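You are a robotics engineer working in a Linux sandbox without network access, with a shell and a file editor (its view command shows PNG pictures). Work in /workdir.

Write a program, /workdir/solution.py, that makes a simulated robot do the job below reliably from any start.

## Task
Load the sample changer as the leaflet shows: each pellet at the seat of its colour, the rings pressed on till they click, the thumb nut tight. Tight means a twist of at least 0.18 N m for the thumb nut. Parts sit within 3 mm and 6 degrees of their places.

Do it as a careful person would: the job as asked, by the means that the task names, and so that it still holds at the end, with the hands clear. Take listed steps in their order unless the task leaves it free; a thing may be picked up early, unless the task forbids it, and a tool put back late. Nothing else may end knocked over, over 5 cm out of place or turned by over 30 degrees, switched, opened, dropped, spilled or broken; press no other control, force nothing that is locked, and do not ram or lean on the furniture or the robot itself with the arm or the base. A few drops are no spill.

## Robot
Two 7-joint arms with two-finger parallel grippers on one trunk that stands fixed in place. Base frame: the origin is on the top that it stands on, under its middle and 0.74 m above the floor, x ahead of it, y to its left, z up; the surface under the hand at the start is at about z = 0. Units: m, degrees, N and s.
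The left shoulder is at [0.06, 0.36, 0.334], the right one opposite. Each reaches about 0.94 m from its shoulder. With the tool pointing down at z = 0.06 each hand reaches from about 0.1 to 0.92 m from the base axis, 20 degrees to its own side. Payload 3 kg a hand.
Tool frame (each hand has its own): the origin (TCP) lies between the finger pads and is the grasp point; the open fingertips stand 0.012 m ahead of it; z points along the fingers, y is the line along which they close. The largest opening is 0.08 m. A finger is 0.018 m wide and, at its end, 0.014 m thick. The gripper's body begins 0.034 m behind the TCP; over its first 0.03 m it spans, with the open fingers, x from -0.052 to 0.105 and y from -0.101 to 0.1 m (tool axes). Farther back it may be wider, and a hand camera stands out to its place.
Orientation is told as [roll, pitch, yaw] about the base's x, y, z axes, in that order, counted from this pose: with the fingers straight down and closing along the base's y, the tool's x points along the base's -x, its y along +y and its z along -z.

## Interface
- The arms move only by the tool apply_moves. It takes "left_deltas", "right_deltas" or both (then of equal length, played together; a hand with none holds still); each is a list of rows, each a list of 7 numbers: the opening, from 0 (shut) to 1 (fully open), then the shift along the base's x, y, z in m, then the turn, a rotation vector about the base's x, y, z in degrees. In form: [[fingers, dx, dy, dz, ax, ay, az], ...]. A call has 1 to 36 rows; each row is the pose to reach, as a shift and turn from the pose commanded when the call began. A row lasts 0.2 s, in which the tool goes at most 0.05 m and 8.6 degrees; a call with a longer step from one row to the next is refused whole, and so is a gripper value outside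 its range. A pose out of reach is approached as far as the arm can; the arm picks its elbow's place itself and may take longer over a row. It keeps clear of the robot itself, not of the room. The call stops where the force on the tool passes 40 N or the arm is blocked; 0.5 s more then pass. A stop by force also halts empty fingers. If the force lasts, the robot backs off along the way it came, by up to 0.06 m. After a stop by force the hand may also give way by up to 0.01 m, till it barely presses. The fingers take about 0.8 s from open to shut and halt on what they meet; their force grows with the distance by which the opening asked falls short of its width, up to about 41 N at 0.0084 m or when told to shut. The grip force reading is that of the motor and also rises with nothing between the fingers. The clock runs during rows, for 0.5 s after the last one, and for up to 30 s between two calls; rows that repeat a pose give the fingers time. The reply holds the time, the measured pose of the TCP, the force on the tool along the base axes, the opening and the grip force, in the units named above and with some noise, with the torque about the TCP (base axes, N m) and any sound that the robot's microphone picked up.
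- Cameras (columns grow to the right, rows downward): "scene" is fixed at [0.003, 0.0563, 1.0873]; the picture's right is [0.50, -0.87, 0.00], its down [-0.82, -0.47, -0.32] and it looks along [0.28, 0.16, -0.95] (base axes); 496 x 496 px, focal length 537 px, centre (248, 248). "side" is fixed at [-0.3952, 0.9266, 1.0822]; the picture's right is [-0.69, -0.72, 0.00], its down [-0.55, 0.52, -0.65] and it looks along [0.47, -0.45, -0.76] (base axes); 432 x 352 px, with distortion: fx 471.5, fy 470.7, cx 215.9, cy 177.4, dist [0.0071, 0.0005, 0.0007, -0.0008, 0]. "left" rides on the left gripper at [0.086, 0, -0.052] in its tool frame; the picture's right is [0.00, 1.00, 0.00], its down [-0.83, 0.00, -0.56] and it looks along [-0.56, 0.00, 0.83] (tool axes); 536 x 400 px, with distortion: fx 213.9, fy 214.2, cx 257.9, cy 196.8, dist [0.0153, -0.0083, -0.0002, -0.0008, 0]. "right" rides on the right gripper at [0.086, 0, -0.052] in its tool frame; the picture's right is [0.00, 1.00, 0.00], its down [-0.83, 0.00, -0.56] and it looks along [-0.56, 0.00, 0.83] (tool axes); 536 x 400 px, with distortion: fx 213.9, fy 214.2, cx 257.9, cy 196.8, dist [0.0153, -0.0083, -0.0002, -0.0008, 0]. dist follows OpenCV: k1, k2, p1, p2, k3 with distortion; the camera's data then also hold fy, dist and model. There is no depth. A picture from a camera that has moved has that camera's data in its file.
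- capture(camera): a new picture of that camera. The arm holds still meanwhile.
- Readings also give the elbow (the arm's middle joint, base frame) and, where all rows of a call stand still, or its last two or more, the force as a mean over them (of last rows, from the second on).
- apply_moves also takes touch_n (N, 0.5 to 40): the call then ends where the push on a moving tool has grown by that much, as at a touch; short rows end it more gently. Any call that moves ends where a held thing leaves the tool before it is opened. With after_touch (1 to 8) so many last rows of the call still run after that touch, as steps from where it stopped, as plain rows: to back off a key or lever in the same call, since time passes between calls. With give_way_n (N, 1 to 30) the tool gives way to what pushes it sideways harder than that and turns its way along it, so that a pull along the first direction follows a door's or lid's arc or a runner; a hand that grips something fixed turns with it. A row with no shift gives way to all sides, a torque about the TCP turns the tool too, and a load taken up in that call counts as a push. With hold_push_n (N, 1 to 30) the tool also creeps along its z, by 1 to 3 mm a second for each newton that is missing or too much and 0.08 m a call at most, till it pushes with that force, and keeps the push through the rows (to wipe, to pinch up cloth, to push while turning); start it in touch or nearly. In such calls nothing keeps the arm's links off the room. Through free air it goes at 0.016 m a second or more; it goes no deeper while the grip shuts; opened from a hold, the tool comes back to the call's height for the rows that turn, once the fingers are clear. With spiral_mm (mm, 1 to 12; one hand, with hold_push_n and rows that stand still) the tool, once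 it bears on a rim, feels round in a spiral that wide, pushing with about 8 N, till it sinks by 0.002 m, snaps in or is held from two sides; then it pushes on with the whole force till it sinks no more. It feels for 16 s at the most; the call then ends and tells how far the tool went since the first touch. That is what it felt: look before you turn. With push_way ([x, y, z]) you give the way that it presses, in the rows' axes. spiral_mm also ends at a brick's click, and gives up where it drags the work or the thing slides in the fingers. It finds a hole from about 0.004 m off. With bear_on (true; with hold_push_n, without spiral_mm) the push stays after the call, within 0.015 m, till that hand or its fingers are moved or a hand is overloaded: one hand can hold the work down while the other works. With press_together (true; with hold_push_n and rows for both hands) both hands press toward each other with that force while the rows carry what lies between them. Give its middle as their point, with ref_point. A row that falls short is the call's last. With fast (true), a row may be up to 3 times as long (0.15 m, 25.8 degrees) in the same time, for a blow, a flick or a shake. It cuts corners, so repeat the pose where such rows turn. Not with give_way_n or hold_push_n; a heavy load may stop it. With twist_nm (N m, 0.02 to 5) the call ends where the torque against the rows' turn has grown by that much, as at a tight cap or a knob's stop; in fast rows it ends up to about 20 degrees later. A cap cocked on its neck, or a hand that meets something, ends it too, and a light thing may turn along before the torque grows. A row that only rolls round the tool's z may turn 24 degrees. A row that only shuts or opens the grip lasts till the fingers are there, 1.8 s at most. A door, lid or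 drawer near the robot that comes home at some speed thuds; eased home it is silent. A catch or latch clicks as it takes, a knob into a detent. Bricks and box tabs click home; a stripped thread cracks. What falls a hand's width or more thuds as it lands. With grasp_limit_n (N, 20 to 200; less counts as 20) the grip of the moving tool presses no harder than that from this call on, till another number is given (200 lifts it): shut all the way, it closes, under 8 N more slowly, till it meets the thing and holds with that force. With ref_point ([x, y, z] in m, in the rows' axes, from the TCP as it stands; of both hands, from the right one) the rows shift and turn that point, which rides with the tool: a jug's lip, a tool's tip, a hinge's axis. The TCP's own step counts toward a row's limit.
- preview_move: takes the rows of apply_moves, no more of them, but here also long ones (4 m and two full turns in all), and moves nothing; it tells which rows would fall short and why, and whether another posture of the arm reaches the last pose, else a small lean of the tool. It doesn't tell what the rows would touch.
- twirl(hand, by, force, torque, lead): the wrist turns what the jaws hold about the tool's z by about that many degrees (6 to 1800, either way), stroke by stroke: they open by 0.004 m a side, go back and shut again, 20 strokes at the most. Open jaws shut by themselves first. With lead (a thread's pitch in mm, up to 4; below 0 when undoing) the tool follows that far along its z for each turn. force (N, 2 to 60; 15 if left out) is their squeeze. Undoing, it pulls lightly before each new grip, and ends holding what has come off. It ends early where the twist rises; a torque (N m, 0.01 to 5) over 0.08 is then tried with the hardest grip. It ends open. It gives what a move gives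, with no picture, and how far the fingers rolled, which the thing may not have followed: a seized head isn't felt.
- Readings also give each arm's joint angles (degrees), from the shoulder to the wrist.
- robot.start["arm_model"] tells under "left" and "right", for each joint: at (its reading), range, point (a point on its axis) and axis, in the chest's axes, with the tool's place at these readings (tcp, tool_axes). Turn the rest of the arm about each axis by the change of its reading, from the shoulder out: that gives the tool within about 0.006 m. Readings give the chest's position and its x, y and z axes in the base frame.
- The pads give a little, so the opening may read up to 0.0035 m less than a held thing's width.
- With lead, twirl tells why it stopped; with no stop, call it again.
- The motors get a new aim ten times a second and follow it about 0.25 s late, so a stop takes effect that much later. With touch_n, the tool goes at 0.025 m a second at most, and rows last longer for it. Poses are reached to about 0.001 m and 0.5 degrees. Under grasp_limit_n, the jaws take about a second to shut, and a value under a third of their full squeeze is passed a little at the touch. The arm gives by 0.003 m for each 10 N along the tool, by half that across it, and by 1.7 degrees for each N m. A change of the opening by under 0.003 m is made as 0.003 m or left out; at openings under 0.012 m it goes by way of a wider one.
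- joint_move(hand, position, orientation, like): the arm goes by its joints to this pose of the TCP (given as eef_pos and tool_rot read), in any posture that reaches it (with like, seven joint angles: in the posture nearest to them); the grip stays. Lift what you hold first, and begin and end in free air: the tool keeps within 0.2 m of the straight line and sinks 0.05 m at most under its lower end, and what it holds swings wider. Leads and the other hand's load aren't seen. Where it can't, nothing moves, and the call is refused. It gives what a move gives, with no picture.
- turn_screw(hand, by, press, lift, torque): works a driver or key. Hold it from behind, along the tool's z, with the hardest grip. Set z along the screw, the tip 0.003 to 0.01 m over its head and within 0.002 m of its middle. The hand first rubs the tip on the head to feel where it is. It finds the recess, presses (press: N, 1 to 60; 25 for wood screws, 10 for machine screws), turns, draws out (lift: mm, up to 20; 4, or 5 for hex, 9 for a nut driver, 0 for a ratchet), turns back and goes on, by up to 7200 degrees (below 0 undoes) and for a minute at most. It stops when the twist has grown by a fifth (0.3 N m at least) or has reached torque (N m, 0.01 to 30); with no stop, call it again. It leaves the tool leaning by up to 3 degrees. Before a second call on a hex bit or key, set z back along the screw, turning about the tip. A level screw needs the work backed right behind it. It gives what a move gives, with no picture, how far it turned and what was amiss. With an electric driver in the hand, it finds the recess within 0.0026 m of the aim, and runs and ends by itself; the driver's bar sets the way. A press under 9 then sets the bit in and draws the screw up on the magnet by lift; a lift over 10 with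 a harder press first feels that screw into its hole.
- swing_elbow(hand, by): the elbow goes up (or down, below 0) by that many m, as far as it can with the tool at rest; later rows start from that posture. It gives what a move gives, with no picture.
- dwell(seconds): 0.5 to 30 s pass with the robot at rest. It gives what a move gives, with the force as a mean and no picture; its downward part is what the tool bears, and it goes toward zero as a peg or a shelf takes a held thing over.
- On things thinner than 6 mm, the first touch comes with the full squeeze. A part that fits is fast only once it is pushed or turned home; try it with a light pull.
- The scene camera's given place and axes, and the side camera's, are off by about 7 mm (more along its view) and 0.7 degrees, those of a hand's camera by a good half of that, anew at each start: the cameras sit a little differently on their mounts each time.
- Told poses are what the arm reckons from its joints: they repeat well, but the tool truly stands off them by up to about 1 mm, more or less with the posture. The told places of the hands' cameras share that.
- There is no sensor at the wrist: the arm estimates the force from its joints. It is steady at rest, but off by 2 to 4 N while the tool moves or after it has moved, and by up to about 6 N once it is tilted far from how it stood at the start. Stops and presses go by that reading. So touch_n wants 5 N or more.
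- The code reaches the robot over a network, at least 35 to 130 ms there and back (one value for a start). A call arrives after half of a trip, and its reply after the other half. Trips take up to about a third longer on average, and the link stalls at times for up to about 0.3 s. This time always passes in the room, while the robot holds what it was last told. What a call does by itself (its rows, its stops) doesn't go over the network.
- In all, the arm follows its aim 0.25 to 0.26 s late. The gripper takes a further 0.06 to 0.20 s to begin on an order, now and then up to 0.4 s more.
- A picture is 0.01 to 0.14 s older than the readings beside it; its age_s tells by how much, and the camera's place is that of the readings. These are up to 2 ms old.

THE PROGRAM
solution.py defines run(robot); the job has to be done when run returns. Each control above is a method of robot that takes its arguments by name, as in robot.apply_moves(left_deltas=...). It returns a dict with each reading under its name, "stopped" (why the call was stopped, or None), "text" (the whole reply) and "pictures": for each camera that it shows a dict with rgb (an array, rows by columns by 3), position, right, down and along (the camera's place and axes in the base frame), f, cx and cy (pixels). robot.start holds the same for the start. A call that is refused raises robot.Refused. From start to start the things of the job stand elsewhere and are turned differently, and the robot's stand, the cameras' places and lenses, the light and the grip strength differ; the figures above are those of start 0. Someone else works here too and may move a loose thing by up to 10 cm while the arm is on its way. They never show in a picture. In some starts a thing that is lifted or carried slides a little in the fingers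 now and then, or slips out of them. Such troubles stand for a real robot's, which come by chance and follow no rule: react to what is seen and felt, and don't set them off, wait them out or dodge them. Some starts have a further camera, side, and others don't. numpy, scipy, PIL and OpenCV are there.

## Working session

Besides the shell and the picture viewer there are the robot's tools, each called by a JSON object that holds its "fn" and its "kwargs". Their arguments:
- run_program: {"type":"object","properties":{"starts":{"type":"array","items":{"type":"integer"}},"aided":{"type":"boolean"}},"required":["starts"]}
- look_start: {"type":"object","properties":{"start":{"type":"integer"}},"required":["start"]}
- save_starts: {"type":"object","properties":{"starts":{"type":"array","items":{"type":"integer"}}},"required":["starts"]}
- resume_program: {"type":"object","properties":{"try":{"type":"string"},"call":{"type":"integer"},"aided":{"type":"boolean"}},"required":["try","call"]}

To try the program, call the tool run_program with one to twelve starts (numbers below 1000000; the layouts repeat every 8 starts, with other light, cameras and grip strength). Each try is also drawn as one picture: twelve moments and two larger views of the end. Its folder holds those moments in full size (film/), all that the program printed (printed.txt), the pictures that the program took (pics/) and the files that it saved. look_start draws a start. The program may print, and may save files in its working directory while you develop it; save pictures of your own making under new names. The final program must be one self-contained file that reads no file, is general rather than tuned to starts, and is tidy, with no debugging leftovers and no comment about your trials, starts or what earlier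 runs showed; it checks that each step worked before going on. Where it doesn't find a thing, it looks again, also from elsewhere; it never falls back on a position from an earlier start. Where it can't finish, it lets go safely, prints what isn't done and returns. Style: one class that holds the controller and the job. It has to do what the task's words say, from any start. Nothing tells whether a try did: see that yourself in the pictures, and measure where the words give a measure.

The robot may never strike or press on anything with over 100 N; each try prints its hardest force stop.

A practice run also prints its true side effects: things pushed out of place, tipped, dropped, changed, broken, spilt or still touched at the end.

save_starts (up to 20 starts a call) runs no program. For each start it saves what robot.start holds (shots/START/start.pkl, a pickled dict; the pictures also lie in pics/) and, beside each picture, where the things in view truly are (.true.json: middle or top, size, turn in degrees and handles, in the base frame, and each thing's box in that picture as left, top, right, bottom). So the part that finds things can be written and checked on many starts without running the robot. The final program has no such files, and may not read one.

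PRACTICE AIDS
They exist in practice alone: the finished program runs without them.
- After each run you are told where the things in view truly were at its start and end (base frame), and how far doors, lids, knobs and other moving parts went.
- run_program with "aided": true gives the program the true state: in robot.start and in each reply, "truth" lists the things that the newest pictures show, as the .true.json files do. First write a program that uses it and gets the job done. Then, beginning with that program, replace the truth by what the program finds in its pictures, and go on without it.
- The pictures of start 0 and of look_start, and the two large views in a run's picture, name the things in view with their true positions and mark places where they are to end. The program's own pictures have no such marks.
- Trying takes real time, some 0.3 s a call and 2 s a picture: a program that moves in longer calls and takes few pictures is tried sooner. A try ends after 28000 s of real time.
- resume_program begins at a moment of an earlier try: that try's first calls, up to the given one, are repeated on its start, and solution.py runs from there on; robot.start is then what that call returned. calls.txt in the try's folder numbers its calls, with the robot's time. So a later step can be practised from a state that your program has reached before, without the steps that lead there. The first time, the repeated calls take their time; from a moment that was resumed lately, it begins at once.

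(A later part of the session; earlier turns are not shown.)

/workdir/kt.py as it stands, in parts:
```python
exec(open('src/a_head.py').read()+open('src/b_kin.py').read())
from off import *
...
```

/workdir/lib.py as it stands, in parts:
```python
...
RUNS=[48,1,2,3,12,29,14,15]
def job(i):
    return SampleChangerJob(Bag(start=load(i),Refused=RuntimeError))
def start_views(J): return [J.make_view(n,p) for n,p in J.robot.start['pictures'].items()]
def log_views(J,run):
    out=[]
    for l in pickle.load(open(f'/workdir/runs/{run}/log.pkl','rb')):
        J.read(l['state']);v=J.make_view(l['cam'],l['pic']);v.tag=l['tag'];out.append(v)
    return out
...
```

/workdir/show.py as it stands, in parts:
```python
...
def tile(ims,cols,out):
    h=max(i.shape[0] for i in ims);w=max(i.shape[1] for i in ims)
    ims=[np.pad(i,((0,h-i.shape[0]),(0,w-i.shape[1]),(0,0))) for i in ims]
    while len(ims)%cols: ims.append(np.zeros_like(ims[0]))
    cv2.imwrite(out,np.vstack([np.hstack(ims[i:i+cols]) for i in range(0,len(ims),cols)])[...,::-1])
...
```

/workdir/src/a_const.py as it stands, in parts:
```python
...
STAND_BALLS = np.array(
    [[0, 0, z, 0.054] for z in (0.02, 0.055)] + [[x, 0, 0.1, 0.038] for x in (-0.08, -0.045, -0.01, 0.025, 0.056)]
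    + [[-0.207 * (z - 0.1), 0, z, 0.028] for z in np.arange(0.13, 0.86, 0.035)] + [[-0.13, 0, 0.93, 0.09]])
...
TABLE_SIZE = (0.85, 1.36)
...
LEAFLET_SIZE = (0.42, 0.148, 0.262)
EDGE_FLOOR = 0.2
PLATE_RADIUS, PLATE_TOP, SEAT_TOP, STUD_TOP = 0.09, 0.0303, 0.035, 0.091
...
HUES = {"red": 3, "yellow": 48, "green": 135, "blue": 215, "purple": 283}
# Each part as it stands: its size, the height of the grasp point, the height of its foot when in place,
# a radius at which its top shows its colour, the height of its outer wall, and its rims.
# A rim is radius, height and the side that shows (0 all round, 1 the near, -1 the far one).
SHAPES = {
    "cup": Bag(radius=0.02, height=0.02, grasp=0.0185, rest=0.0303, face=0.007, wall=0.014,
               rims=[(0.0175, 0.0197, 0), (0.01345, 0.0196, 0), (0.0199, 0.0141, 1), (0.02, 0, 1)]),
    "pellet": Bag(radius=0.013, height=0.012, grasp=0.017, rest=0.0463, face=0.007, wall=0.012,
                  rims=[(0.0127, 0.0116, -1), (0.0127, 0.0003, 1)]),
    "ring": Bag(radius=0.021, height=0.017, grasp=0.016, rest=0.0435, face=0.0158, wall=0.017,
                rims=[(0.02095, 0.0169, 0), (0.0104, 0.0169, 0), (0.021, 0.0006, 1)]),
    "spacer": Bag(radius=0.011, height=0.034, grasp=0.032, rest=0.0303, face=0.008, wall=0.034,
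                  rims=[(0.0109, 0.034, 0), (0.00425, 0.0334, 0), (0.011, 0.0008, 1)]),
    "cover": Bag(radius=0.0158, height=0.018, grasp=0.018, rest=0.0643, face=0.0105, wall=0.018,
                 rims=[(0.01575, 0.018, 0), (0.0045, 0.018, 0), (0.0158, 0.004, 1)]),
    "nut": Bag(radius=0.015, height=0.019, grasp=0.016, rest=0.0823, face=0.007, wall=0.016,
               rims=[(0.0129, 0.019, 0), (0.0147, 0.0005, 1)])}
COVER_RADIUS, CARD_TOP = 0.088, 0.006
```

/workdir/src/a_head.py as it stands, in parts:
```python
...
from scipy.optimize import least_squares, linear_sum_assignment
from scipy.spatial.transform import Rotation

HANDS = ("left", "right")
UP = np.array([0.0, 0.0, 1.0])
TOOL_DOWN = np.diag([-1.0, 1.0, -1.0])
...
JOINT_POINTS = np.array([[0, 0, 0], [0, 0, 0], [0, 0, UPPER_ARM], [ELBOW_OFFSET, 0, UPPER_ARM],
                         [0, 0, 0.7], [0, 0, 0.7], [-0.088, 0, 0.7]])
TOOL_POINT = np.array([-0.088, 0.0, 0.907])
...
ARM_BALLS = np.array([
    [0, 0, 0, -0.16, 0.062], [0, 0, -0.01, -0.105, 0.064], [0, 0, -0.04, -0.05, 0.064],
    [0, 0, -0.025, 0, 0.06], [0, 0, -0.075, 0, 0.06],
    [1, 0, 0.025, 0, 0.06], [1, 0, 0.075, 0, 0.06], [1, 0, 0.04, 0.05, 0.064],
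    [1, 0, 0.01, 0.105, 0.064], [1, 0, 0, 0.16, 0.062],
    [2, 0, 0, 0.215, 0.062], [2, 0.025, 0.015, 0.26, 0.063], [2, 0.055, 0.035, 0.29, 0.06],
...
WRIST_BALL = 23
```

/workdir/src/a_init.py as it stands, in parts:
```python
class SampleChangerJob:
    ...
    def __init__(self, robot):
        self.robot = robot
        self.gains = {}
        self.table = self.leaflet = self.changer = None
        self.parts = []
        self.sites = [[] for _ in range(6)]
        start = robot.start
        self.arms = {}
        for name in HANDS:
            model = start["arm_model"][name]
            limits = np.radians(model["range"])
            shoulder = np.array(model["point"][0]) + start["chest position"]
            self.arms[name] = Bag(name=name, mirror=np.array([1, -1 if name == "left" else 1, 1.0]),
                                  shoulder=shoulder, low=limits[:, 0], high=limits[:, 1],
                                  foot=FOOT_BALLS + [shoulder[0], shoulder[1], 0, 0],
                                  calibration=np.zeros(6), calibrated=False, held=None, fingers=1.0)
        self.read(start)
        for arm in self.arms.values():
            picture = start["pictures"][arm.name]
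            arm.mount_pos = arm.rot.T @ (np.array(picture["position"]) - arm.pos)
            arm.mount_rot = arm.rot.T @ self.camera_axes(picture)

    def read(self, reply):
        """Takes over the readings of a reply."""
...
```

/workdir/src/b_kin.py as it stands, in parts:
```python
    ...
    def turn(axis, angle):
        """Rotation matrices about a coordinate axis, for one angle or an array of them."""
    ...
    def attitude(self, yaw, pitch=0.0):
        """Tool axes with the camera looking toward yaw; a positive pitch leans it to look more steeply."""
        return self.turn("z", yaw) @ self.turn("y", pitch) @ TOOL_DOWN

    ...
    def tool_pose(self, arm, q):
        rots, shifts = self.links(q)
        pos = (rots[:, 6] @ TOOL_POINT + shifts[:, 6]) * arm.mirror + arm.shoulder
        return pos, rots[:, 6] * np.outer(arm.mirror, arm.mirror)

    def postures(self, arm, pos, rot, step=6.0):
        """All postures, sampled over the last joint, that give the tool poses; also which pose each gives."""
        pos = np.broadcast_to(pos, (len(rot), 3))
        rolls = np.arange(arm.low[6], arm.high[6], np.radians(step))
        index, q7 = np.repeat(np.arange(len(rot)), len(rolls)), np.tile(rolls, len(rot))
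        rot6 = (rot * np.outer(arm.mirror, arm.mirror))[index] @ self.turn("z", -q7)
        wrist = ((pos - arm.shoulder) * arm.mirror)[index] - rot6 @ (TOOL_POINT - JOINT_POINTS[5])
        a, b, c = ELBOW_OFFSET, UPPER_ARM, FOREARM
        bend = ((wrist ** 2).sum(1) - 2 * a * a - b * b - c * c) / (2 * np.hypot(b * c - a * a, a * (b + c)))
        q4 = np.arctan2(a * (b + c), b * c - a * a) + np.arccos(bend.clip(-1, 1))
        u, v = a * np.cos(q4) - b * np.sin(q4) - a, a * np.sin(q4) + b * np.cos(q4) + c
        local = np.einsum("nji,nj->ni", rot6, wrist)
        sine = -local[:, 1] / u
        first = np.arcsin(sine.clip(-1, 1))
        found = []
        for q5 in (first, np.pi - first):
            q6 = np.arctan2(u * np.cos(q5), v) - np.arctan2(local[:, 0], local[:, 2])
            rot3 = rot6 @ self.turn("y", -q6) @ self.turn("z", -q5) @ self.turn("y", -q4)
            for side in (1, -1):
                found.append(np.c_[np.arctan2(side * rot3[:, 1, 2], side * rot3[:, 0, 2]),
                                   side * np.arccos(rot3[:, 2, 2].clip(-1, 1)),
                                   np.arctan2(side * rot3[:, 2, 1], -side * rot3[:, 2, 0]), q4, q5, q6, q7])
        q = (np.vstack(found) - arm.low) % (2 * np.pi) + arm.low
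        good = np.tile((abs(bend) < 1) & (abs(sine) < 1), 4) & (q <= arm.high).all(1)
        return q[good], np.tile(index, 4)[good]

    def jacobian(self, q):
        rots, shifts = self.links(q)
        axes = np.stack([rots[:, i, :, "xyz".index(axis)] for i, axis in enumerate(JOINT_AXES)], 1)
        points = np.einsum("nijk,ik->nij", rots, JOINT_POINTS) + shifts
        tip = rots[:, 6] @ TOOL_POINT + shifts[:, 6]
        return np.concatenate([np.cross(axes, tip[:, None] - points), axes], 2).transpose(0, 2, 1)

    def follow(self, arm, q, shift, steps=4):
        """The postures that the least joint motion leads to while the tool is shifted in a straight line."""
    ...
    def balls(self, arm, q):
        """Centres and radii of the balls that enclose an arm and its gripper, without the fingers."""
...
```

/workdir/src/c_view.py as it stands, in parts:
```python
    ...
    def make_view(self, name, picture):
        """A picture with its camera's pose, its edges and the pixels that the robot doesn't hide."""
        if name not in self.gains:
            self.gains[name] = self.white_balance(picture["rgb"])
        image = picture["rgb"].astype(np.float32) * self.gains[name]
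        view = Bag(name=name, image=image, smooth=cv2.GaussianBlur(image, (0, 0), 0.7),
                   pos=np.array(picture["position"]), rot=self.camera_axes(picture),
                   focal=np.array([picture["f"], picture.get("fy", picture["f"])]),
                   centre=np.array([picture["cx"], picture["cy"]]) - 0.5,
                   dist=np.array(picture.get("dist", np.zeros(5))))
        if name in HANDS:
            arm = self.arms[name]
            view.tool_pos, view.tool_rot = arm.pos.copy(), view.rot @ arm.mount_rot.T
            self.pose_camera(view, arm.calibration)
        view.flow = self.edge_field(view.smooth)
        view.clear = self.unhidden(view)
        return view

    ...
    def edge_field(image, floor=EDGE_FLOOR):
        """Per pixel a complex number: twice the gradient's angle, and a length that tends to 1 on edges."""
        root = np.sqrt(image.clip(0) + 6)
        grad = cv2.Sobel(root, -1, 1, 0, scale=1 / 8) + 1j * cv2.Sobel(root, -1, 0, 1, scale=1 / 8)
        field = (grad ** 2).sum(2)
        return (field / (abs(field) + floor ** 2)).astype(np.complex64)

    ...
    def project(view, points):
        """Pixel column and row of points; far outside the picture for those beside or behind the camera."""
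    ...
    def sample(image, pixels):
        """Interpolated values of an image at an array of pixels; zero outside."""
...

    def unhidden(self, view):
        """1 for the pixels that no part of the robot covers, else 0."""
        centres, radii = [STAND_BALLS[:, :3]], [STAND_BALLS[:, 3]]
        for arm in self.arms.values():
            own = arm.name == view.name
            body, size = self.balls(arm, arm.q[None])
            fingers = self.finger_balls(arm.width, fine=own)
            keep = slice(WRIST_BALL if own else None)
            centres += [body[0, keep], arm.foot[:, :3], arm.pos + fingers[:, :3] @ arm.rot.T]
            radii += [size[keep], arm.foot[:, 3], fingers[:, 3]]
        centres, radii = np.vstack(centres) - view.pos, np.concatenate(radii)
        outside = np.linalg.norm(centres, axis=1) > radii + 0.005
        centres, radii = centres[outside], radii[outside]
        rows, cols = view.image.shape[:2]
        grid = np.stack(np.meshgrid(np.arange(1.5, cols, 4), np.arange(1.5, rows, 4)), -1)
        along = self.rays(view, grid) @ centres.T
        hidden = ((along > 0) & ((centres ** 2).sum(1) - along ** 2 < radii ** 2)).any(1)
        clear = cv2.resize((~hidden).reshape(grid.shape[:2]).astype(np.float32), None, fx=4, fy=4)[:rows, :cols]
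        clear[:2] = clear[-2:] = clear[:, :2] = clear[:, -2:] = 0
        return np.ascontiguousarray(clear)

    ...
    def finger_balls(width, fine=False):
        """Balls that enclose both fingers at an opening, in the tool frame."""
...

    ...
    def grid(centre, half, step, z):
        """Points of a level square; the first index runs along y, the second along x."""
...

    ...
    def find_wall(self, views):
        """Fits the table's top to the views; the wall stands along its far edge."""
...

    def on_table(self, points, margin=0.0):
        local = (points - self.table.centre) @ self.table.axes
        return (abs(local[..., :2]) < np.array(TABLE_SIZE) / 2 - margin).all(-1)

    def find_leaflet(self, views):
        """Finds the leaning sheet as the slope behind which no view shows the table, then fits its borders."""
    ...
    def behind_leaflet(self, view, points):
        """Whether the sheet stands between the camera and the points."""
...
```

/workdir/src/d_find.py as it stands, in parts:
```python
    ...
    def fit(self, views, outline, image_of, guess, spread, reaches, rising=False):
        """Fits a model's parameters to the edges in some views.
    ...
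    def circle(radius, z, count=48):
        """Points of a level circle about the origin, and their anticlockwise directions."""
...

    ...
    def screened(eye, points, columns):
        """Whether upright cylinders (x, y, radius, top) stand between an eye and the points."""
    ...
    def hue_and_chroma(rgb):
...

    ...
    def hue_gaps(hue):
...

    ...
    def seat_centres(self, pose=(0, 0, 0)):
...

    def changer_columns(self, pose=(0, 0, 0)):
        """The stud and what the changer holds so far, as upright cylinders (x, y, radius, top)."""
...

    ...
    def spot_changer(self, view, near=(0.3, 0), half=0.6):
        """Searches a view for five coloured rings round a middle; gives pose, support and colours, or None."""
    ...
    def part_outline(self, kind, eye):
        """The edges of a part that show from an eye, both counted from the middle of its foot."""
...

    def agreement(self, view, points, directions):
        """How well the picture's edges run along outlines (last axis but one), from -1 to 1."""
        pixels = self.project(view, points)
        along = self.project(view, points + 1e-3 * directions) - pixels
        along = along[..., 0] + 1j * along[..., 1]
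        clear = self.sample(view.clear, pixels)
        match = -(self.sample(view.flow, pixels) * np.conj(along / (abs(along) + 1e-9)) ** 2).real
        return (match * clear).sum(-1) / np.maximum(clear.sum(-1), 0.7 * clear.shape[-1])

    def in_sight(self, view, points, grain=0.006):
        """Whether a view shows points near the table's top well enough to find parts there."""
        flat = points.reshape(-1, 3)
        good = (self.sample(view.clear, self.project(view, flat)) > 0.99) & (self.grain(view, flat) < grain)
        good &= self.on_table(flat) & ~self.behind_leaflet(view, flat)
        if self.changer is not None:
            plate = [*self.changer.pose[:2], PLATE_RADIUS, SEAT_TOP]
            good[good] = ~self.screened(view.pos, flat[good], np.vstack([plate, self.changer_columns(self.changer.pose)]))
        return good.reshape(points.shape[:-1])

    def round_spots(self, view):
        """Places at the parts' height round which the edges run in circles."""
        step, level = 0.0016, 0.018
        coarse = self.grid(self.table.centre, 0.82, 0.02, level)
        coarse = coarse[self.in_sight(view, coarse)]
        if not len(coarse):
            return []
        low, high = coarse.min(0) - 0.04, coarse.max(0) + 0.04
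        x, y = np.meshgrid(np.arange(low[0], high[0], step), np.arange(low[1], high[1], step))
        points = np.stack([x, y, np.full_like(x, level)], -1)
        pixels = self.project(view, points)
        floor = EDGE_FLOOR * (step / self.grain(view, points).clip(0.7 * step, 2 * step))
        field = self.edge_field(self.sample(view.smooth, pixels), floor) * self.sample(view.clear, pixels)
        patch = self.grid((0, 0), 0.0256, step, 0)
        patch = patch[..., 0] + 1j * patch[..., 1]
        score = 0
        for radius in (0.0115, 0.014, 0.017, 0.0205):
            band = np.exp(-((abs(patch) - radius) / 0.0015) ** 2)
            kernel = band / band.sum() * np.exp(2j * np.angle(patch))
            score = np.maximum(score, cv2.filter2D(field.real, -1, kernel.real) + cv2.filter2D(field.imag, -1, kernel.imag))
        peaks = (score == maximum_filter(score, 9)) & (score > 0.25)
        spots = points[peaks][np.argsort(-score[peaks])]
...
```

```bash
cd /workdir; python - <<'E'
s=open('src/d_find.py').read()
i=s.index('    def agreement(')
s=s[:i]+'''    def agreement(self, view, points, directions):
        """How well the picture's edges run along outlines (last axis but one), from -1 to 1."""
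        pixels = self.project(view, points)
        along = self.project(view, points + 1e-3 * directions) - pixels
        along = along[..., 0] + 1j * along[..., 1]
        clear = self.sample(view.clear, pixels)
        match = -(self.sample(view.flow, pixels) * np.conj(along / (abs(along) + 1e-9)) ** 2).real
        return (match * clear).sum(-1) / np.maximum(clear.sum(-1), 0.7 * clear.shape[-1])

    def in_sight(self, view, points, grain=0.0045):
        """Whether a view shows points near the table's top well enough to find parts there."""
        flat = points.reshape(-1, 3)
        good = (self.sample(view.clear, self.project(view, flat)) > 0.99) & (self.grain(view, flat) < grain)
        good &= self.on_table(flat) & ~self.behind_leaflet(view, flat)
        if self.changer is not None:
            pose = self.changer.pose
            columns = np.vstack([[pose[0], pose[1], PLATE_RADIUS, SEAT_TOP], self.changer_columns(pose)])
            good[good] = ~self.screened(view.pos, flat[good], columns)
        return good.reshape(points.shape[:-1])

    def round_spots(self, view):
        """Places at the parts' height round which the edges run in circles."""
        step, level = 0.0016, 0.018
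        shown = self.cells[self.in_sight(view, self.cells)]
        if not len(shown):
            return []
        low, high = shown.min(0) - 0.04, shown.max(0) + 0.04
        x, y = np.meshgrid(np.arange(low[0], high[0], step), np.arange(low[1], high[1], step))
        points = np.stack([x, y, np.full_like(x, level)], -1)
        pixels = self.project(view, points)
        floor = EDGE_FLOOR * step / self.grain(view, points).clip(0.7 * step, 2 * step)
        field = self.edge_field(self.sample(view.smooth, pixels), floor) * self.sample(view.clear, pixels)
        patch = self.grid((0, 0), 0.0256, step, 0) @ [1, 1j, 0]
        score = 0
        for radius in (0.0115, 0.014, 0.017, 0.0205):
            band = np.exp(-((abs(patch) - radius) / 0.0015) ** 2)
            kernel = band / band.sum() * np.exp(2j * np.angle(patch))
            score = np.maximum(score, cv2.filter2D(field.real, -1, kernel.real)
                               + cv2.filter2D(field.imag, -1, kernel.imag))
        peaks = (score == maximum_filter(score, 9)) & (score > 0.27)
        spots = points[peaks][np.argsort(-score[peaks])]
        return spots[self.in_sight(view, spots)][:60]

    def colour_round(self, view, centre, radius):
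        """The colours along a level circle, where the view shows it."""
        pixels = self.project(view, centre + self.circle(radius, 0, 24)[0])
        clear = self.sample(view.clear, pixels) > 0.5
        return self.sample(view.smooth, pixels[clear] if clear.any() else pixels)

    def colour_of(self, view, kind, foot):
        """The name of the colour that a part at this place has, or None if it can't be of that kind."""
        shape = SHAPES[kind]
        face = self.colour_round(view, foot + shape.height * UP, shape.face)
        hue, chroma = self.hue_and_chroma(np.median(face, 0))
        if kind == "pellet":
            name = list(HUES)[self.hue_gaps(hue).argmin()]
            return name if self.hue_gaps(hue).min() < 28 and chroma > (0.38 if name == "blue" else 0.2) else None
        top = np.median(face.mean(1))
        middle = np.median(self.colour_round(view, foot + shape.height * UP, 0.001).mean(1))
        ground = np.percentile(self.colour_round(view, foot + 0.004 * UP, shape.radius + 0.011).mean(1), 65)
        if kind in ("ring", "nut"):
            return "black" if top < 0.7 * ground and chroma < 0.3 else None
        bored = middle < 0.88 * top
        return "grey" if top > 0.5 * ground and chroma < 0.24 and bored == (kind != "cup") else None

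    def match_part(self, view, kind, foot, reach=3):
        """The best match for a kind of part within a few pixels of a place, or None."""
        grain = float(self.grain(view, foot))
        step = np.clip(grain, 0.0007, 0.0015)
        shifts = self.grid((0, 0), reach * step, step, 0).reshape(-1, 1, 3)
        points, directions = self.part_outline(kind, view.pos - foot)
        scores = self.agreement(view, foot + shifts + points, directions)
        foot = foot + shifts[scores.argmax(), 0]
        colour = self.colour_of(view, kind, foot) if scores.max() > 0.8 * SHAPES[kind].least else None
        if colour is None:
            return None
        return Bag(kind=kind, colour=colour, foot=foot, score=scores.max() - SHAPES[kind].least, missed=0,
                   error=grain + self.camera_error(view))

    def camera_error(self, view):
        if view.name not in HANDS:
            return 0.018
        return 0.001 if self.arms[view.name].calibrated else 0.008

    def detect(self, view):
        """The loose parts that a view shows standing on the table or the card."""
        options = []
        for spot in self.round_spots(view):
            hue, chroma = self.hue_and_chroma(np.median(self.colour_round(view, spot - 0.012 * UP, 0.024), 0))
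            on_card = not (chroma > 0.14 and abs(hue - HUES["blue"]) < 25)
            for kind, shape in SHAPES.items():
                base = CARD_TOP if kind == "pellet" and on_card else 0.0
                for level in (shape.height, min(shape.height, 0.018) - 0.005):
                    point = view.pos + (spot - view.pos) * (view.pos[2] - base - level) / (view.pos[2] - spot[2])
                    options.append(self.match_part(view, kind, point - level * UP))
        parts = []
        for part in sorted((part for part in options if part and part.score > 0),
                           key=lambda part: -part.score - SHAPES[part.kind].least):
            if not any(self.overlap(part, other) for other in parts):
                parts.append(part)
        return parts

    @staticmethod
    def overlap(part, other):
        apart = np.linalg.norm(part.foot[:2] - other.foot[:2])
        return apart < SHAPES[part.kind].radius + SHAPES[other.kind].radius - 0.003

    def take_stock(self, view):
        """Brings the list of loose parts up to date with a view."""
        seen = self.detect(view)
        self.seen = np.where(self.in_sight(view, self.cells), np.minimum(self.seen, self.grain(view, self.cells)),
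                             self.seen)
        costs = np.array([[(np.linalg.norm(old.foot[:2] - new.foot[:2]) + 0.012 * (old.kind != new.kind))
                           / (0.022 + old.error + new.error) for new in seen] for old in self.parts])
        costs = costs.reshape(len(self.parts), len(seen))
        pairs = {i: j for i, j in zip(*linear_sum_assignment(costs.clip(0, 1))) if costs[i, j] < 1}
        for i, old in enumerate(self.parts):
            if i in pairs:
                new = seen[pairs[i]]
                moved = np.linalg.norm(old.foot[:2] - new.foot[:2]) > 2 * (old.error + new.error)
                if new.error < 1.2 * old.error or moved:
                    vars(old).update(vars(new))
            elif self.in_sight(view, old.foot + self.circle(0.025 + old.error, 0.012, 10)[0], 0.0028).all():
                old.missed += 1
        self.parts = [part for part in self.parts if part.missed < 2]
        self.parts += [new for j, new in enumerate(seen) if j not in pairs.values()
                       and not any(self.overlap(new, old) and old.error < new.error for old in self.parts)]

    def fit_part(self, views, kind, foot, spread=(0.002, 0.002, 0.0007)):
        """The middle of an upright part's foot by its edges, and the share of its outline that fits."""
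        foot, support, _ = self.fit(views, lambda view, foot: self.part_outline(kind, view.pos - foot),
                                    lambda view, foot, points: self.project(view, foot + points),
                                    foot, spread, (3, 2, 1.5))
        return foot, support

    def held_points(self, grip, points):
        """A held part's points as seen from the TCP, in axes that are level while the tool points down.

        A grip is the middle of the part's foot in those axes, and its lean about the jaws' line.
        """
        grip = np.asarray(grip)
        return points @ np.swapaxes(self.turn("y", grip[..., 3]), -1, -2) + grip[..., None, :3]

    def measure_grip(self, view, held):
        """How a part sits between the fingers, and the share of its outline that fits."""
        view = Bag(**vars(view) | {"clear": view.past_fingers})
        level = view.tool_rot @ TOOL_DOWN

        def outline(_, grip):
            eye = ((view.pos - view.tool_pos) @ level - grip[:3]) @ self.turn("y", grip[3])
            return self.part_outline(held.kind, eye)

        def image_of(_, grip, points):
            return self.project(view, view.tool_pos + self.held_points(grip, points) @ level.T)

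        points, directions = outline(view, held.grip)
        grips = []
        for lean in np.radians([0, -4, 4, -8, 8, -12, 12, -17, 17, -23, 23]):
            for x, z, _ in self.grid((0, 0), 0.01, 0.001, 0).reshape(-1, 3):
                grips.append([*(self.turn("y", lean) @ held.grip[:3] + [x, 0, z]), held.grip[3] + lean])
        grips = np.array(grips)
        placed = self.held_points(grips, points) @ level.T
        ahead = self.held_points(grips, points + directions) @ level.T
        scores = self.agreement(view, view.tool_pos + placed, ahead - placed)
        scores -= np.linalg.norm((grips - held.grip) * [6, 6, 6, 0.2], axis=1)
        grip, support, _ = self.fit([view], outline, image_of, grips[scores.argmax()],
                                    (0.0015, 0.0007, 0.0015, 0.03), (2.5, 2, 1.5))
        return grip, support
'''
open('src/d_find.py','w').write(s)
s=open('src/a_const.py').read()
for k,v in (('rest=0.0303, face=0.007, wall=0.014','0.52'),('face=0.007, wall=0.012','0.75'),('face=0.0158, wall=0.017','0.66'),('wall=0.034','0.6'),('face=0.0105, wall=0.018','0.6'),('face=0.007, wall=0.016','0.7')):
    s=s.replace(k+',',k+', least='+v+',')
s=s.replace("# a radius at which its top shows its colour, the height of its outer wall, and its rims.","# a radius at which its top shows its colour, the height of its wall, the least match that counts, its rims.").replace('grasp=0.017,','grasp=0.0175,')
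s+='''
# Room that the arms leave round the wall, the leaflet and the robot itself.
WALL_MARGIN, LEAFLET_MARGIN, SELF_MARGIN = 0.04, 0.018, 0.024
JOINT_WEIGHTS = np.array([1, 1, 0.8, 0.8, 0.5, 0.5, 0.25])
'''
open('src/a_const.py','w').write(s)
s=open('src/c_view.py').read()
s=s.replace('''        view.clear = self.unhidden(view)
''','''        view.past_fingers = self.unhidden(view, *self.robot_balls(name))
        view.clear = view.past_fingers.copy()
        for arm in self.arms.values():
            if arm.held:
                load = self.load_balls(arm.held, sheet=False)
                view.clear *= self.unhidden(view, arm.pos + load[:, :3] @ arm.rot.T, load[:, 3])
''')
s=s.replace('''    def unhidden(self, view):
        """1 for the pixels that no part of the robot covers, else 0."""
''','''    def robot_balls(self, camera):
        """Centres and radii of balls round all of the robot that can get in a camera's way."""
''').replace('own = arm.name == view.name','own = arm.name == camera').replace('''        centres, radii = np.vstack(centres) - view.pos, np.concatenate(radii)
''','''        return np.vstack(centres), np.concatenate(radii)

    def unhidden(self, view, centres, radii):
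        """1 for the pixels that none of the balls covers, else 0."""
        centres = centres - view.pos
''')
s=s.replace('''    def on_table(''','''        cells = self.grid((0, 0), max(TABLE_SIZE) / 2, 0.025, 0.015).reshape(-1, 3)
        cells = cells @ self.table.axes.T + self.table.centre
        self.cells = cells[self.on_table(cells)]
        self.seen = np.ones(len(self.cells))

    def on_table(''').replace('''* step)

        cells''','''* step)
        cells''')
open('src/c_view.py','w').write(s)
s=open('src/a_init.py').read().replace("        self.parts = []\n","        self.cells = self.seen = None\n        self.random = np.random.default_rng(0)\n        self.parts = []\n").replace("held=None, fingers=1.0)","held=None, fingers=1.0,\n                                  stations=None)")
open('src/a_init.py','w').write(s)
s=open('src/a_head.py').read().replace('from scipy.spatial.transform','from scipy.sparse.csgraph import dijkstra\nfrom scipy.spatial.distance import cdist\nfrom scipy.spatial.transform');open('src/a_head.py','w').write(s)
s=open('src/b_kin.py').read()
s=s.replace('''        """All postures, sampled over the last joint, that give the tool poses; also which pose each gives."""
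        pos = np.broadcast_to(pos, (len(rot), 3))
        rolls = np.arange(arm.low[6], arm.high[6], np.radians(step))
        index, q7 = np.repeat(np.arange(len(rot)), len(rolls)), np.tile(rolls, len(rot))
        rot6 = (rot * np.outer(arm.mirror, arm.mirror))[index] @ self.turn("z", -q7)
        wrist = ((pos - arm.shoulder) * arm.mirror)[index] - rot6 @ (TOOL_POINT - JOINT_POINTS[5])
''','''        """Postures that put the TCP at a point and the tool's z as given, each with its own roll of the tool."""
        q7 = np.radians(np.arange(-180, 180, 0.5))
        rot6 = (rot * np.outer(arm.mirror, arm.mirror)) @ self.turn("z", -q7)
        wrist = (pos - arm.shoulder) * arm.mirror - rot6 @ (TOOL_POINT - JOINT_POINTS[5])
''').replace('def postures(self, arm, pos, rot, step=6.0)','def postures(self, arm, pos, rot, spacing=0.25)').replace('Postures that put the TCP at a point and the tool\'s z as given, each with its own roll of the tool.','Postures for a pose of the tool, spaced along the swing of the elbow; the last joint may be out of range.')
s=s.replace('''        good = np.tile((abs(bend) < 1) & (abs(sine) < 1), 4) & (q <= arm.high).all(1)
        return q[good], np.tile(index, 4)[good]
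''','''        q = q[np.tile((abs(bend) < 1) & (abs(sine) < 1), 4) & (self.leeway(arm, q, 6) > 0.04)]
        q = q[np.argsort(abs(np.sin(q[:, 4] / 2)))]
        kept = []
        while len(q):
            kept.append(q[0])
            q = q[abs(q - q[0])[:, :6].max(1) > spacing]
        return np.reshape(kept, (-1, 7))

    @staticmethod
    def leeway(arm, q, joints=7):
        """The least angle by which a joint can still turn."""
        return np.minimum(q - arm.low, arm.high - q)[:, :joints].min(1)

    def rolled(self, arm, q, step=12):
        """Each posture with the last joint at angles all over its range."""
        rolls = np.arange(arm.low[6] + 0.12, arm.high[6] - 0.11, np.radians(step))
        return np.c_[np.repeat(q[:, :6], len(rolls), 0), np.tile(rolls, len(q))]
''')
open('src/b_kin.py','w').write(s)
E
cat > src/e_plan.py <<'E'

    # ---------------------------------------------------------------- free room

    def other(self, arm):
        return self.arms[HANDS[arm.name == HANDS[0]]]

    def load_balls(self, held, sheet=True):
        """Balls that fill a held part, in the tool frame."""
        shape = SHAPES[held.kind]
        size = min(shape.radius, shape.height / 2 + 0.003)
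        centres = [self.circle(shape.radius - 0.85 * size, z, 8)[0]
                   for z in np.linspace(0.6 * size, shape.height - 0.6 * size, 1 + round(shape.height / 0.015))]
        if held.kind == "cover" and sheet:
            centres += [self.circle(radius, 0.004, round(radius * 330))[0] for radius in (0.038, 0.06, 0.079)]
        centres = self.held_points(held.grip, np.vstack(centres)) @ TOOL_DOWN
        return np.c_[centres, np.full(len(centres), size)]

    def body(self, arm, q, width, held=None):
        """Centres and radii of the balls round an arm with its fingers and its load."""
        centres, radii = self.balls(arm, q)
        pos, rot = self.tool_pose(arm, q)
        more = np.vstack([self.finger_balls(width)] + ([self.load_balls(held)] if held else []))
        ends = pos[:, None] + more[:, :3] @ rot.transpose(0, 2, 1)
        return np.concatenate([centres, ends], 1), np.r_[radii, more[:, 3]]

    def columns(self, without=None):
        """All that stands on the table, but for the leaflet, as upright cylinders (x, y, radius, top)."""
        columns = [[0, 0, 9, 0]]
        for part in self.parts:
            if part is not without:
                shape, (x, y, z) = SHAPES[part.kind], part.foot
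                columns.append([x, y, shape.radius + min(part.error, 0.004), z + shape.height])
                if part.kind == "cover":
                    columns.append([x, y, COVER_RADIUS, z + 0.004])
        if self.changer is not None:
            x, y = self.changer.pose[:2]
            top = SHAPES["cover"].rest + 0.004 if "cover" in self.sites[5] else SEAT_TOP
            columns += [[x, y, PLATE_RADIUS, top], *self.changer_columns(self.changer.pose)]
        return np.array(columns)

    @staticmethod
    def ball_gap(centres, radii, others, sizes):
        """Per posture, the least gap between its balls and some fixed ones."""
        gaps = (cdist(centres.reshape(-1, 3), others) - sizes).min(1).reshape(centres.shape[:2])
        return (gaps - radii).min(1)

    def arm_gap(self, arm, centres, radii):
        """Per posture of the other arm's balls, the room to spare toward this arm as it stands."""
        own, sizes = self.body(arm, arm.q[None], arm.width, arm.held)
        return self.ball_gap(centres, radii, own[0], sizes) - SELF_MARGIN

    def gaps(self, arm, q, width, held=None, without=None, alone=False):
        """Per posture, the room to spare toward the robot and the room, and the gap to the job's things.

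        With alone, the other arm counts as out of the way.
        """
        centres, radii = self.body(arm, q, width, held)
        other, hand = self.other(arm), len(ARM_BALLS)
        post = [[*other.shoulder[:2], z, 0.07] for z in (0.17, 0.24, 0.33)]
        fixed = np.vstack([STAND_BALLS, other.foot, post, arm.foot])
        spare = [self.ball_gap(centres[:, 10:], radii[10:], fixed[:, :3], fixed[:, 3]) - SELF_MARGIN]
        if not alone:
            spare.append(self.arm_gap(other, centres, radii))
        between = np.linalg.norm(centres[:, WRIST_BALL:, None] - centres[:, None, :11], axis=3)
        spare.append((between - radii[WRIST_BALL:, None] - radii[:11]).min((1, 2)) - SELF_MARGIN)
        local = (centres - self.table.centre) @ self.table.axes
        bottoms = centres[..., 2] - radii
        spare.append((TABLE_SIZE[0] / 2 - local[..., 0] - radii).min(1) - WALL_MARGIN)
        overhang = (abs(local[..., :2]) - np.array(TABLE_SIZE) / 2).max(2)
        spare.append(np.maximum(0.16 - overhang, bottoms - 0.28).min(1))
        spare.append(bottoms[:, 10:hand].min(1) - 0.12)
        wide, deep, high = LEAFLET_SIZE
        if self.leaflet is None:
            beyond = np.maximum(bottoms - high - 0.01, -0.1 - local[..., 0] - radii)
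            spare.append(beyond[:, 10:].min(1) - LEAFLET_MARGIN)
        else:
            x, y, z = np.moveaxis((centres - self.leaflet.foot) @ self.leaflet.axes, 2, 0)
            slope = np.max([(z * deep - x * high) / np.hypot(deep, high), z - high, x - deep - 0.04], 0)
            side = abs(y) - wide / 2
            outside = np.hypot(slope.clip(0), side.clip(0)) + np.maximum(slope, side).clip(None, 0)
            spare.append((outside - radii).min(1) - LEAFLET_MARGIN)
        columns = self.columns(without)
        ends = centres[:, hand:].reshape(-1, 3)
        side, above = cdist(ends[:, :2], columns[:, :2]) - columns[:, 2], ends[:, 2:] - columns[:, 3]
        outside = (np.hypot(side.clip(0), above.clip(0)) + np.maximum(side, above).clip(None, 0)).min(1)
        return np.min(spare, 0), (outside.reshape(len(q), len(radii) - hand) - radii[hand:]).min(1)

    # ---------------------------------------------------------------- planning

    def strain(self, arm, q):
        """How awkward postures are: near a joint's stop, near a singular pose, or with the elbow swung far."""
        weakest = np.linalg.svd(self.jacobian(q) * np.repeat([1, 0.3], 3)[:, None], compute_uv=False)[:, -1]
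        return (3 * (1 - self.leeway(arm, q) / 0.3).clip(0) ** 2 + 4 * (1 - weakest / 0.09).clip(0) ** 2
                + 0.4 * abs(q[:, 4]) + 0.2 * abs(q[:, 2]))

    def approaches(self, arm, foot, grip, width, rise, held=None, without=None):
        """Postures from which the hand can come straight down by rise till a gripped part stands at foot.

        Gives the postures above and below, and what each costs, the cheapest first.
        """
        lean = -grip[3]
        if abs(lean) < 0.05:
            top = self.rolled(arm, self.postures(arm, foot + (rise - grip[2]) * UP, TOOL_DOWN))
        else:
            tools = [self.attitude(yaw, lean) for yaw in np.radians(np.arange(0, 360, 15))]
            top = np.vstack([self.postures(arm, foot + rise * UP - tool @ TOOL_DOWN @ grip[:3], tool, 0.4)
                             for tool in tools])
        return self.descents(arm, top, -rise * UP, width, held, without)

    def descents(self, arm, top, way, width, held=None, without=None, alone=True):
        """Those of the postures from which a straight way down is free; as approaches."""
        middle = self.follow(arm, top, way / 2, 2)
        bottom = self.follow(arm, middle, way / 2, 2)
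        drift = self.tool_pose(arm, bottom)[0] - self.tool_pose(arm, top)[0] - way
        good = (np.minimum(self.leeway(arm, top), self.leeway(arm, bottom)) > 0.035)
        good &= (np.linalg.norm(drift, axis=1) < 0.004) & (abs(bottom - top).max(1) < 0.6)
        spare, gap = np.ones(len(top)), np.ones(len(top))
        for q, load in ((bottom, None), (top, held), (middle, None)):
            if good.any():
                more = self.gaps(arm, q[good], width, load, without, alone)
                spare[good], gap[good] = np.minimum(spare[good], more[0]), np.minimum(gap[good], more[1])
                good &= (spare > 0) & (gap > -0.001)
        top, bottom, spare, gap = top[good], bottom[good], spare[good], gap[good]
        cost = self.strain(arm, bottom) + 3 * (1 - spare / 0.05).clip(0) ** 2 + 3 * (1 - gap / 0.008).clip(0) ** 2
        order = np.argsort(cost)
        return Bag(top=top[order], bottom=bottom[order], cost=cost[order])

    @staticmethod
    def distances(first, second):
        return cdist(first * JOINT_WEIGHTS, second * JOINT_WEIGHTS)

    def stations(self, arm):
        """Postures with the tool pointing down, spread over the arm's reach: to pass, to look and to wait."""
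        if arm.stations is None:
            found = []
            while len(found) < 600:
                away, angle = self.random.uniform(0.12, 0.72), self.random.uniform(-np.pi, np.pi)
                pos = np.array([away * np.cos(angle), away * np.sin(angle), self.random.uniform(0.09, 0.48)])
                pos[:2] += arm.shoulder[:2]
                if self.on_table(pos) or (away < 0.4 and pos[2] > 0.33):
                    q = self.postures(arm, pos, TOOL_DOWN)
                    q[:, 6] = self.random.uniform(arm.low[6] + 0.3, arm.high[6] - 0.3, len(q))
                    found += list(q[np.argsort(self.strain(arm, q) + self.random.uniform(0, 2.5, len(q)))[:2]])
            arm.stations = np.array(found)
        return arm.stations

    def route(self, arm, goal, lean_limit):
        """Postures to pass on straight joint moves from where the arm is to a goal, or None."""
        width = max(arm.width, arm.fingers * FULL_OPENING)
        ends = np.array([arm.q, goal])
        spare, gap = self.gaps(arm, ends, width, arm.held)
        leans = np.arccos(-self.tool_pose(arm, ends)[1][:, 2, 2].clip(-1, 1))

        def free(q):
            near = (1 - self.distances(q, ends) / 0.25).clip(0)
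            least_spare = (near * (spare - 0.006)).clip(None, 0).min(1)
            least_gap = 0.018 + (near * (gap - 0.022)).clip(None, 0).min(1)
            has_spare, has_gap = self.gaps(arm, q, width, arm.held)
            upright = -self.tool_pose(arm, q)[1][:, 2, 2] > np.cos(leans.max() + lean_limit)
            return (has_spare > least_spare) & (has_gap > least_gap) & upright

        def passable(first, second):
            count = 2 + int(self.distances(first[None], second[None])[0, 0] / 0.025)
            q = np.linspace(first, second, count + 1)[1:-1]
            return free(q[len(q) % 5 // 2::5]).all() and free(q).all()

        if passable(*ends):
            return [goal]
        line = np.linspace(*ends, 7)
        line = np.vstack([line, np.c_[line[:, :6], np.full(7, arm.q[6])], np.c_[line[:, :6], np.full(7, goal[6])]])
        lifted = [self.follow(arm, line, rise * UP, 6) for rise in (0.025, 0.06, 0.12, 0.22)]
        shaken = line[self.random.integers(0, len(line), 120)] + self.random.normal(0, 0.25, (120, 7))
        nodes = np.vstack(lifted + [self.follow(arm, shaken, 0.08 * UP), self.stations(arm)])
        nodes = nodes[self.leeway(arm, nodes) > 0.04]
        nodes = np.vstack([ends, nodes[free(nodes)]])
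        costs = self.distances(nodes, nodes)
        costs = costs + 0.35 * costs ** 2 + 0.1
        checked = {}
        for _ in range(250):
            _, before = dijkstra(costs, indices=0, return_predecessors=True)
            path = [1]
            while path[-1] > 0:
                path.append(before[path[-1]])
            if path[-1] < 0:
                return None
            path.reverse()
            for i, j in zip(path, path[1:]):
                if (i, j) not in checked:
                    checked[i, j] = passable(nodes[i], nodes[j])
                if not checked[i, j]:
                    costs[i, j] = costs[j, i] = 0
                    for end in (i, j):
                        costs[end] *= 1 + 0.04 * (end > 1)
                    break
            else:
                return self.shortened([nodes[i] for i in path], passable)
        return None

    @staticmethod
    def shortened(path, passable):
        """The postures of a path that can't be skipped, without the first."""
        kept, i = [], 0
        while i < len(path) - 1:
            i = next(j for j in range(len(path) - 1, i, -1) if j == i + 1 or passable(path[i], path[j]))
            kept.append(path[i])
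        return kept
E
sed -i 's/^JOINT_WEIGHTS/FULL_OPENING = 0.08\nJOINT_WEIGHTS/' src/a_const.py
cat > t_plan.py <<'E'
from lib import *
import os
GT=pickle.load(open('tmp/gt.pkl','rb'))
def world(i):
    f=f'tmp/w{i}.pkl';J=job(i)
    if not os.path.exists(f):
        V=start_views(J)+log_views(J,f'009_start{i}');J.find_wall(V);J.find_leaflet(V)
        J.changer=[s for s in (J.spot_changer(v) for v in V if v.name in HANDS) if s][0];J.changer.pose[3]=0
        pickle.dump((J.table,J.leaflet,J.changer,J.cells),open(f,'wb'))
    J.table,J.leaflet,J.changer,J.cells=pickle.load(open(f,'rb'));J.seen=np.ones(len(J.cells))
    J.parts=[Bag(kind=k,colour=c or 'x',foot=np.r_[p,CARD_TOP*(k=='pellet')],error=.002,missed=0,score=.2) for k,c,p in GT[i%8]]
    return J
if __name__=='__main__':
  for i in RUNS:
    J=world(i);t=time.time();print('--',i)
    def f(a): return '%.1f'%a.cost[0] if len(a.cost) else '-'
    for kind in('cup','pellet','ring','spacer','cover','nut'):
        sh=SHAPES[kind];grip=np.array([0,0,-sh.grasp,0]);held=Bag(kind=kind,grip=grip)
        s=kind+' pick '+' '.join('/'.join(f(J.approaches(a,p.foot,grip,2*sh.radius+.014,.055,without=p)) for a in J.arms.values()) for p in J.parts if p.kind==kind)
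        C=J.seat_centres(J.changer.pose) if kind in('cup','pellet','ring') else [np.r_[J.changer.pose[:2],0]]
        s+='  place '+' '.join('/'.join(f(J.approaches(a,c+sh.rest*UP,grip,2*sh.radius+.008,.038 if len(C)>1 else STUD_TOP+.03-sh.rest,held)) for a in J.arms.values()) for c in C)
        for k in (range(5) if len(C)>1 else [5]): J.sites[k].append(kind)
        print(s)
    print(round(time.time()-t,1))
E
python t_plan.py
```

```text
-- 48
cup pick -/- -/- 1.8/- 0.9/- 0.9/-  place 4.9/2.9 -/4.0 -/5.8 5.7/2.8 4.8/2.8
pellet pick 1.1/- 0.9/0.2 1.2/- 0.4/- 0.9/-  place 4.4/2.6 -/3.9 -/5.5 6.7/2.6 4.7/2.5
ring pick -/4.7 1.8/2.0 -/- 4.0/4.4 1.7/3.5  place 3.7/1.5 -/2.9 -/4.5 5.4/1.5 3.5/1.4
spacer pick 0.3/0.1  place -/1.6
cover pick 0.8/0.8  place -/0.8
nut pick 1.7/3.5  place -/0.4
3.0
-- 1
cup pick 2.0/- -/- 3.8/4.8 -/- -/-  place 2.8/4.5 2.8/5.0 3.2/7.0 3.0/4.8 2.8/4.7
pellet pick 0.2/0.2 0.0/0.3 0.8/0.6 3.5/1.6 2.2/1.1  place 2.5/3.9 2.5/4.4 3.0/- 2.7/4.6 2.5/3.6
ring pick -/3.3 -/2.1 -/1.7 -/1.7 -/2.3  place 1.4/3.2 1.5/3.7 1.9/- 1.6/3.6 1.4/2.8
spacer pick 1.2/0.3  place 1.5/-
cover pick -/0.8  place 0.0/2.3
nut pick -/1.7  place 0.2/3.0
3.7
-- 2
cup pick 2.7/3.6 2.0/- 0.7/- 0.7/- 0.6/-  place 4.4/2.8 4.8/2.8 4.8/2.8 4.5/2.8 3.5/2.8
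pellet pick 0.0/- 0.1/- 0.0/- 0.0/- 0.0/-  place 3.5/2.5 4.7/2.5 4.6/2.5 3.6/2.5 3.3/2.5
ring pick -/2.6 3.3/1.7 5.0/4.5 -/- -/-  place 2.6/1.4 3.5/1.4 3.4/1.4 2.8/1.4 2.1/1.5
spacer pick 1.3/0.0  place -/1.5
cover pick 3.5/3.9  place 2.7/0.0
nut pick -/-  place 2.2/0.2
3.9
-- 3
cup pick 2.7/5.6 2.1/- 0.9/- 0.6/- 0.6/-  place 3.6/2.8 4.5/2.8 4.8/2.8 4.5/2.8 3.7/2.8
pellet pick 0.0/- 0.1/- 0.0/- 0.0/- 0.0/-  place 3.4/2.5 4.0/2.5 4.6/2.5 4.3/2.5 3.5/2.6
ring pick -/- 3.5/2.5 -/- 4.5/4.2 -/-  place 2.3/1.5 3.0/1.4 3.6/1.5 3.2/1.4 2.3/1.5
spacer pick 0.4/0.0  place -/1.5
cover pick 1.0/1.7  place 2.9/0.0
nut pick -/-  place 2.2/0.2
3.8
-- 12
cup pick 2.3/- 1.0/- 0.8/- 0.6/- 0.6/-  place 4.3/2.8 4.8/2.8 4.8/2.8 4.4/2.8 3.5/2.8
pellet pick 0.0/- 0.1/- 0.0/- 0.0/- 0.0/-  place 3.4/2.5 4.6/2.5 4.6/2.5 3.8/2.6 3.3/2.6
ring pick -/3.9 3.4/1.7 -/- -/- -/-  place 2.7/1.4 3.6/1.4 3.4/1.4 2.8/1.6 2.2/1.6
spacer pick 1.6/0.0  place -/1.5
cover pick 3.0/3.5  place 2.5/0.0
nut pick -/-  place 2.2/0.2
3.8
-- 29
cup pick -/- 2.1/- -/- -/- -/-  place 2.8/4.1 2.8/4.7 2.8/4.8 3.0/5.1 2.8/4.5
pellet pick 1.0/0.8 0.2/0.2 -/- -/- -/-  place 2.5/3.8 2.5/3.4 2.5/4.7 2.7/4.5 2.5/4.0
ring pick -/1.9 -/3.3 -/2.0 -/1.7 -/1.7  place 1.4/2.5 1.4/2.8 1.4/3.6 1.7/3.9 1.4/3.3
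spacer pick 1.0/0.0  place 1.5/-
cover pick -/0.8  place 0.0/-
nut pick -/1.7  place 0.2/3.5
4.0
-- 14
cup pick 0.8/- 2.0/- 2.1/- 0.8/- 0.6/-  place 4.8/3.0 7.7/3.2 5.6/2.8 4.5/2.8 4.5/2.8
pellet pick 0.0/0.2 0.1/0.0 0.0/- 0.0/- 0.0/-  place 4.6/2.7 -/3.0 5.2/2.6 4.4/2.5 3.7/2.5
ring pick -/- -/3.3 6.1/5.7 -/- -/-  place 3.6/1.6 -/1.9 4.2/1.5 3.2/1.4 2.8/1.4
spacer pick 1.9/0.0  place -/1.5
cover pick 0.9/2.2  place 2.3/0.0
nut pick -/-  place 3.0/0.2
3.8
-- 15
cup pick -/3.8 1.2/- 1.4/- 0.6/- 0.6/-  place 4.7/2.8 4.8/2.8 4.6/2.8 3.8/2.8 3.3/2.8
pellet pick 0.1/- 0.3/1.2 0.0/- 0.5/- 0.2/-  place 3.6/2.5 4.7/2.5 4.4/2.5 3.8/2.5 3.1/2.6
ring pick -/- 3.8/3.4 -/- -/- -/-  place 2.6/1.4 3.4/1.4 3.2/1.4 2.5/1.5 1.9/1.5
spacer pick 1.9/0.0  place 6.0/1.5
cover pick 0.8/1.1  place 2.4/0.0
nut pick -/7.2  place 2.1/0.2
4.3
```

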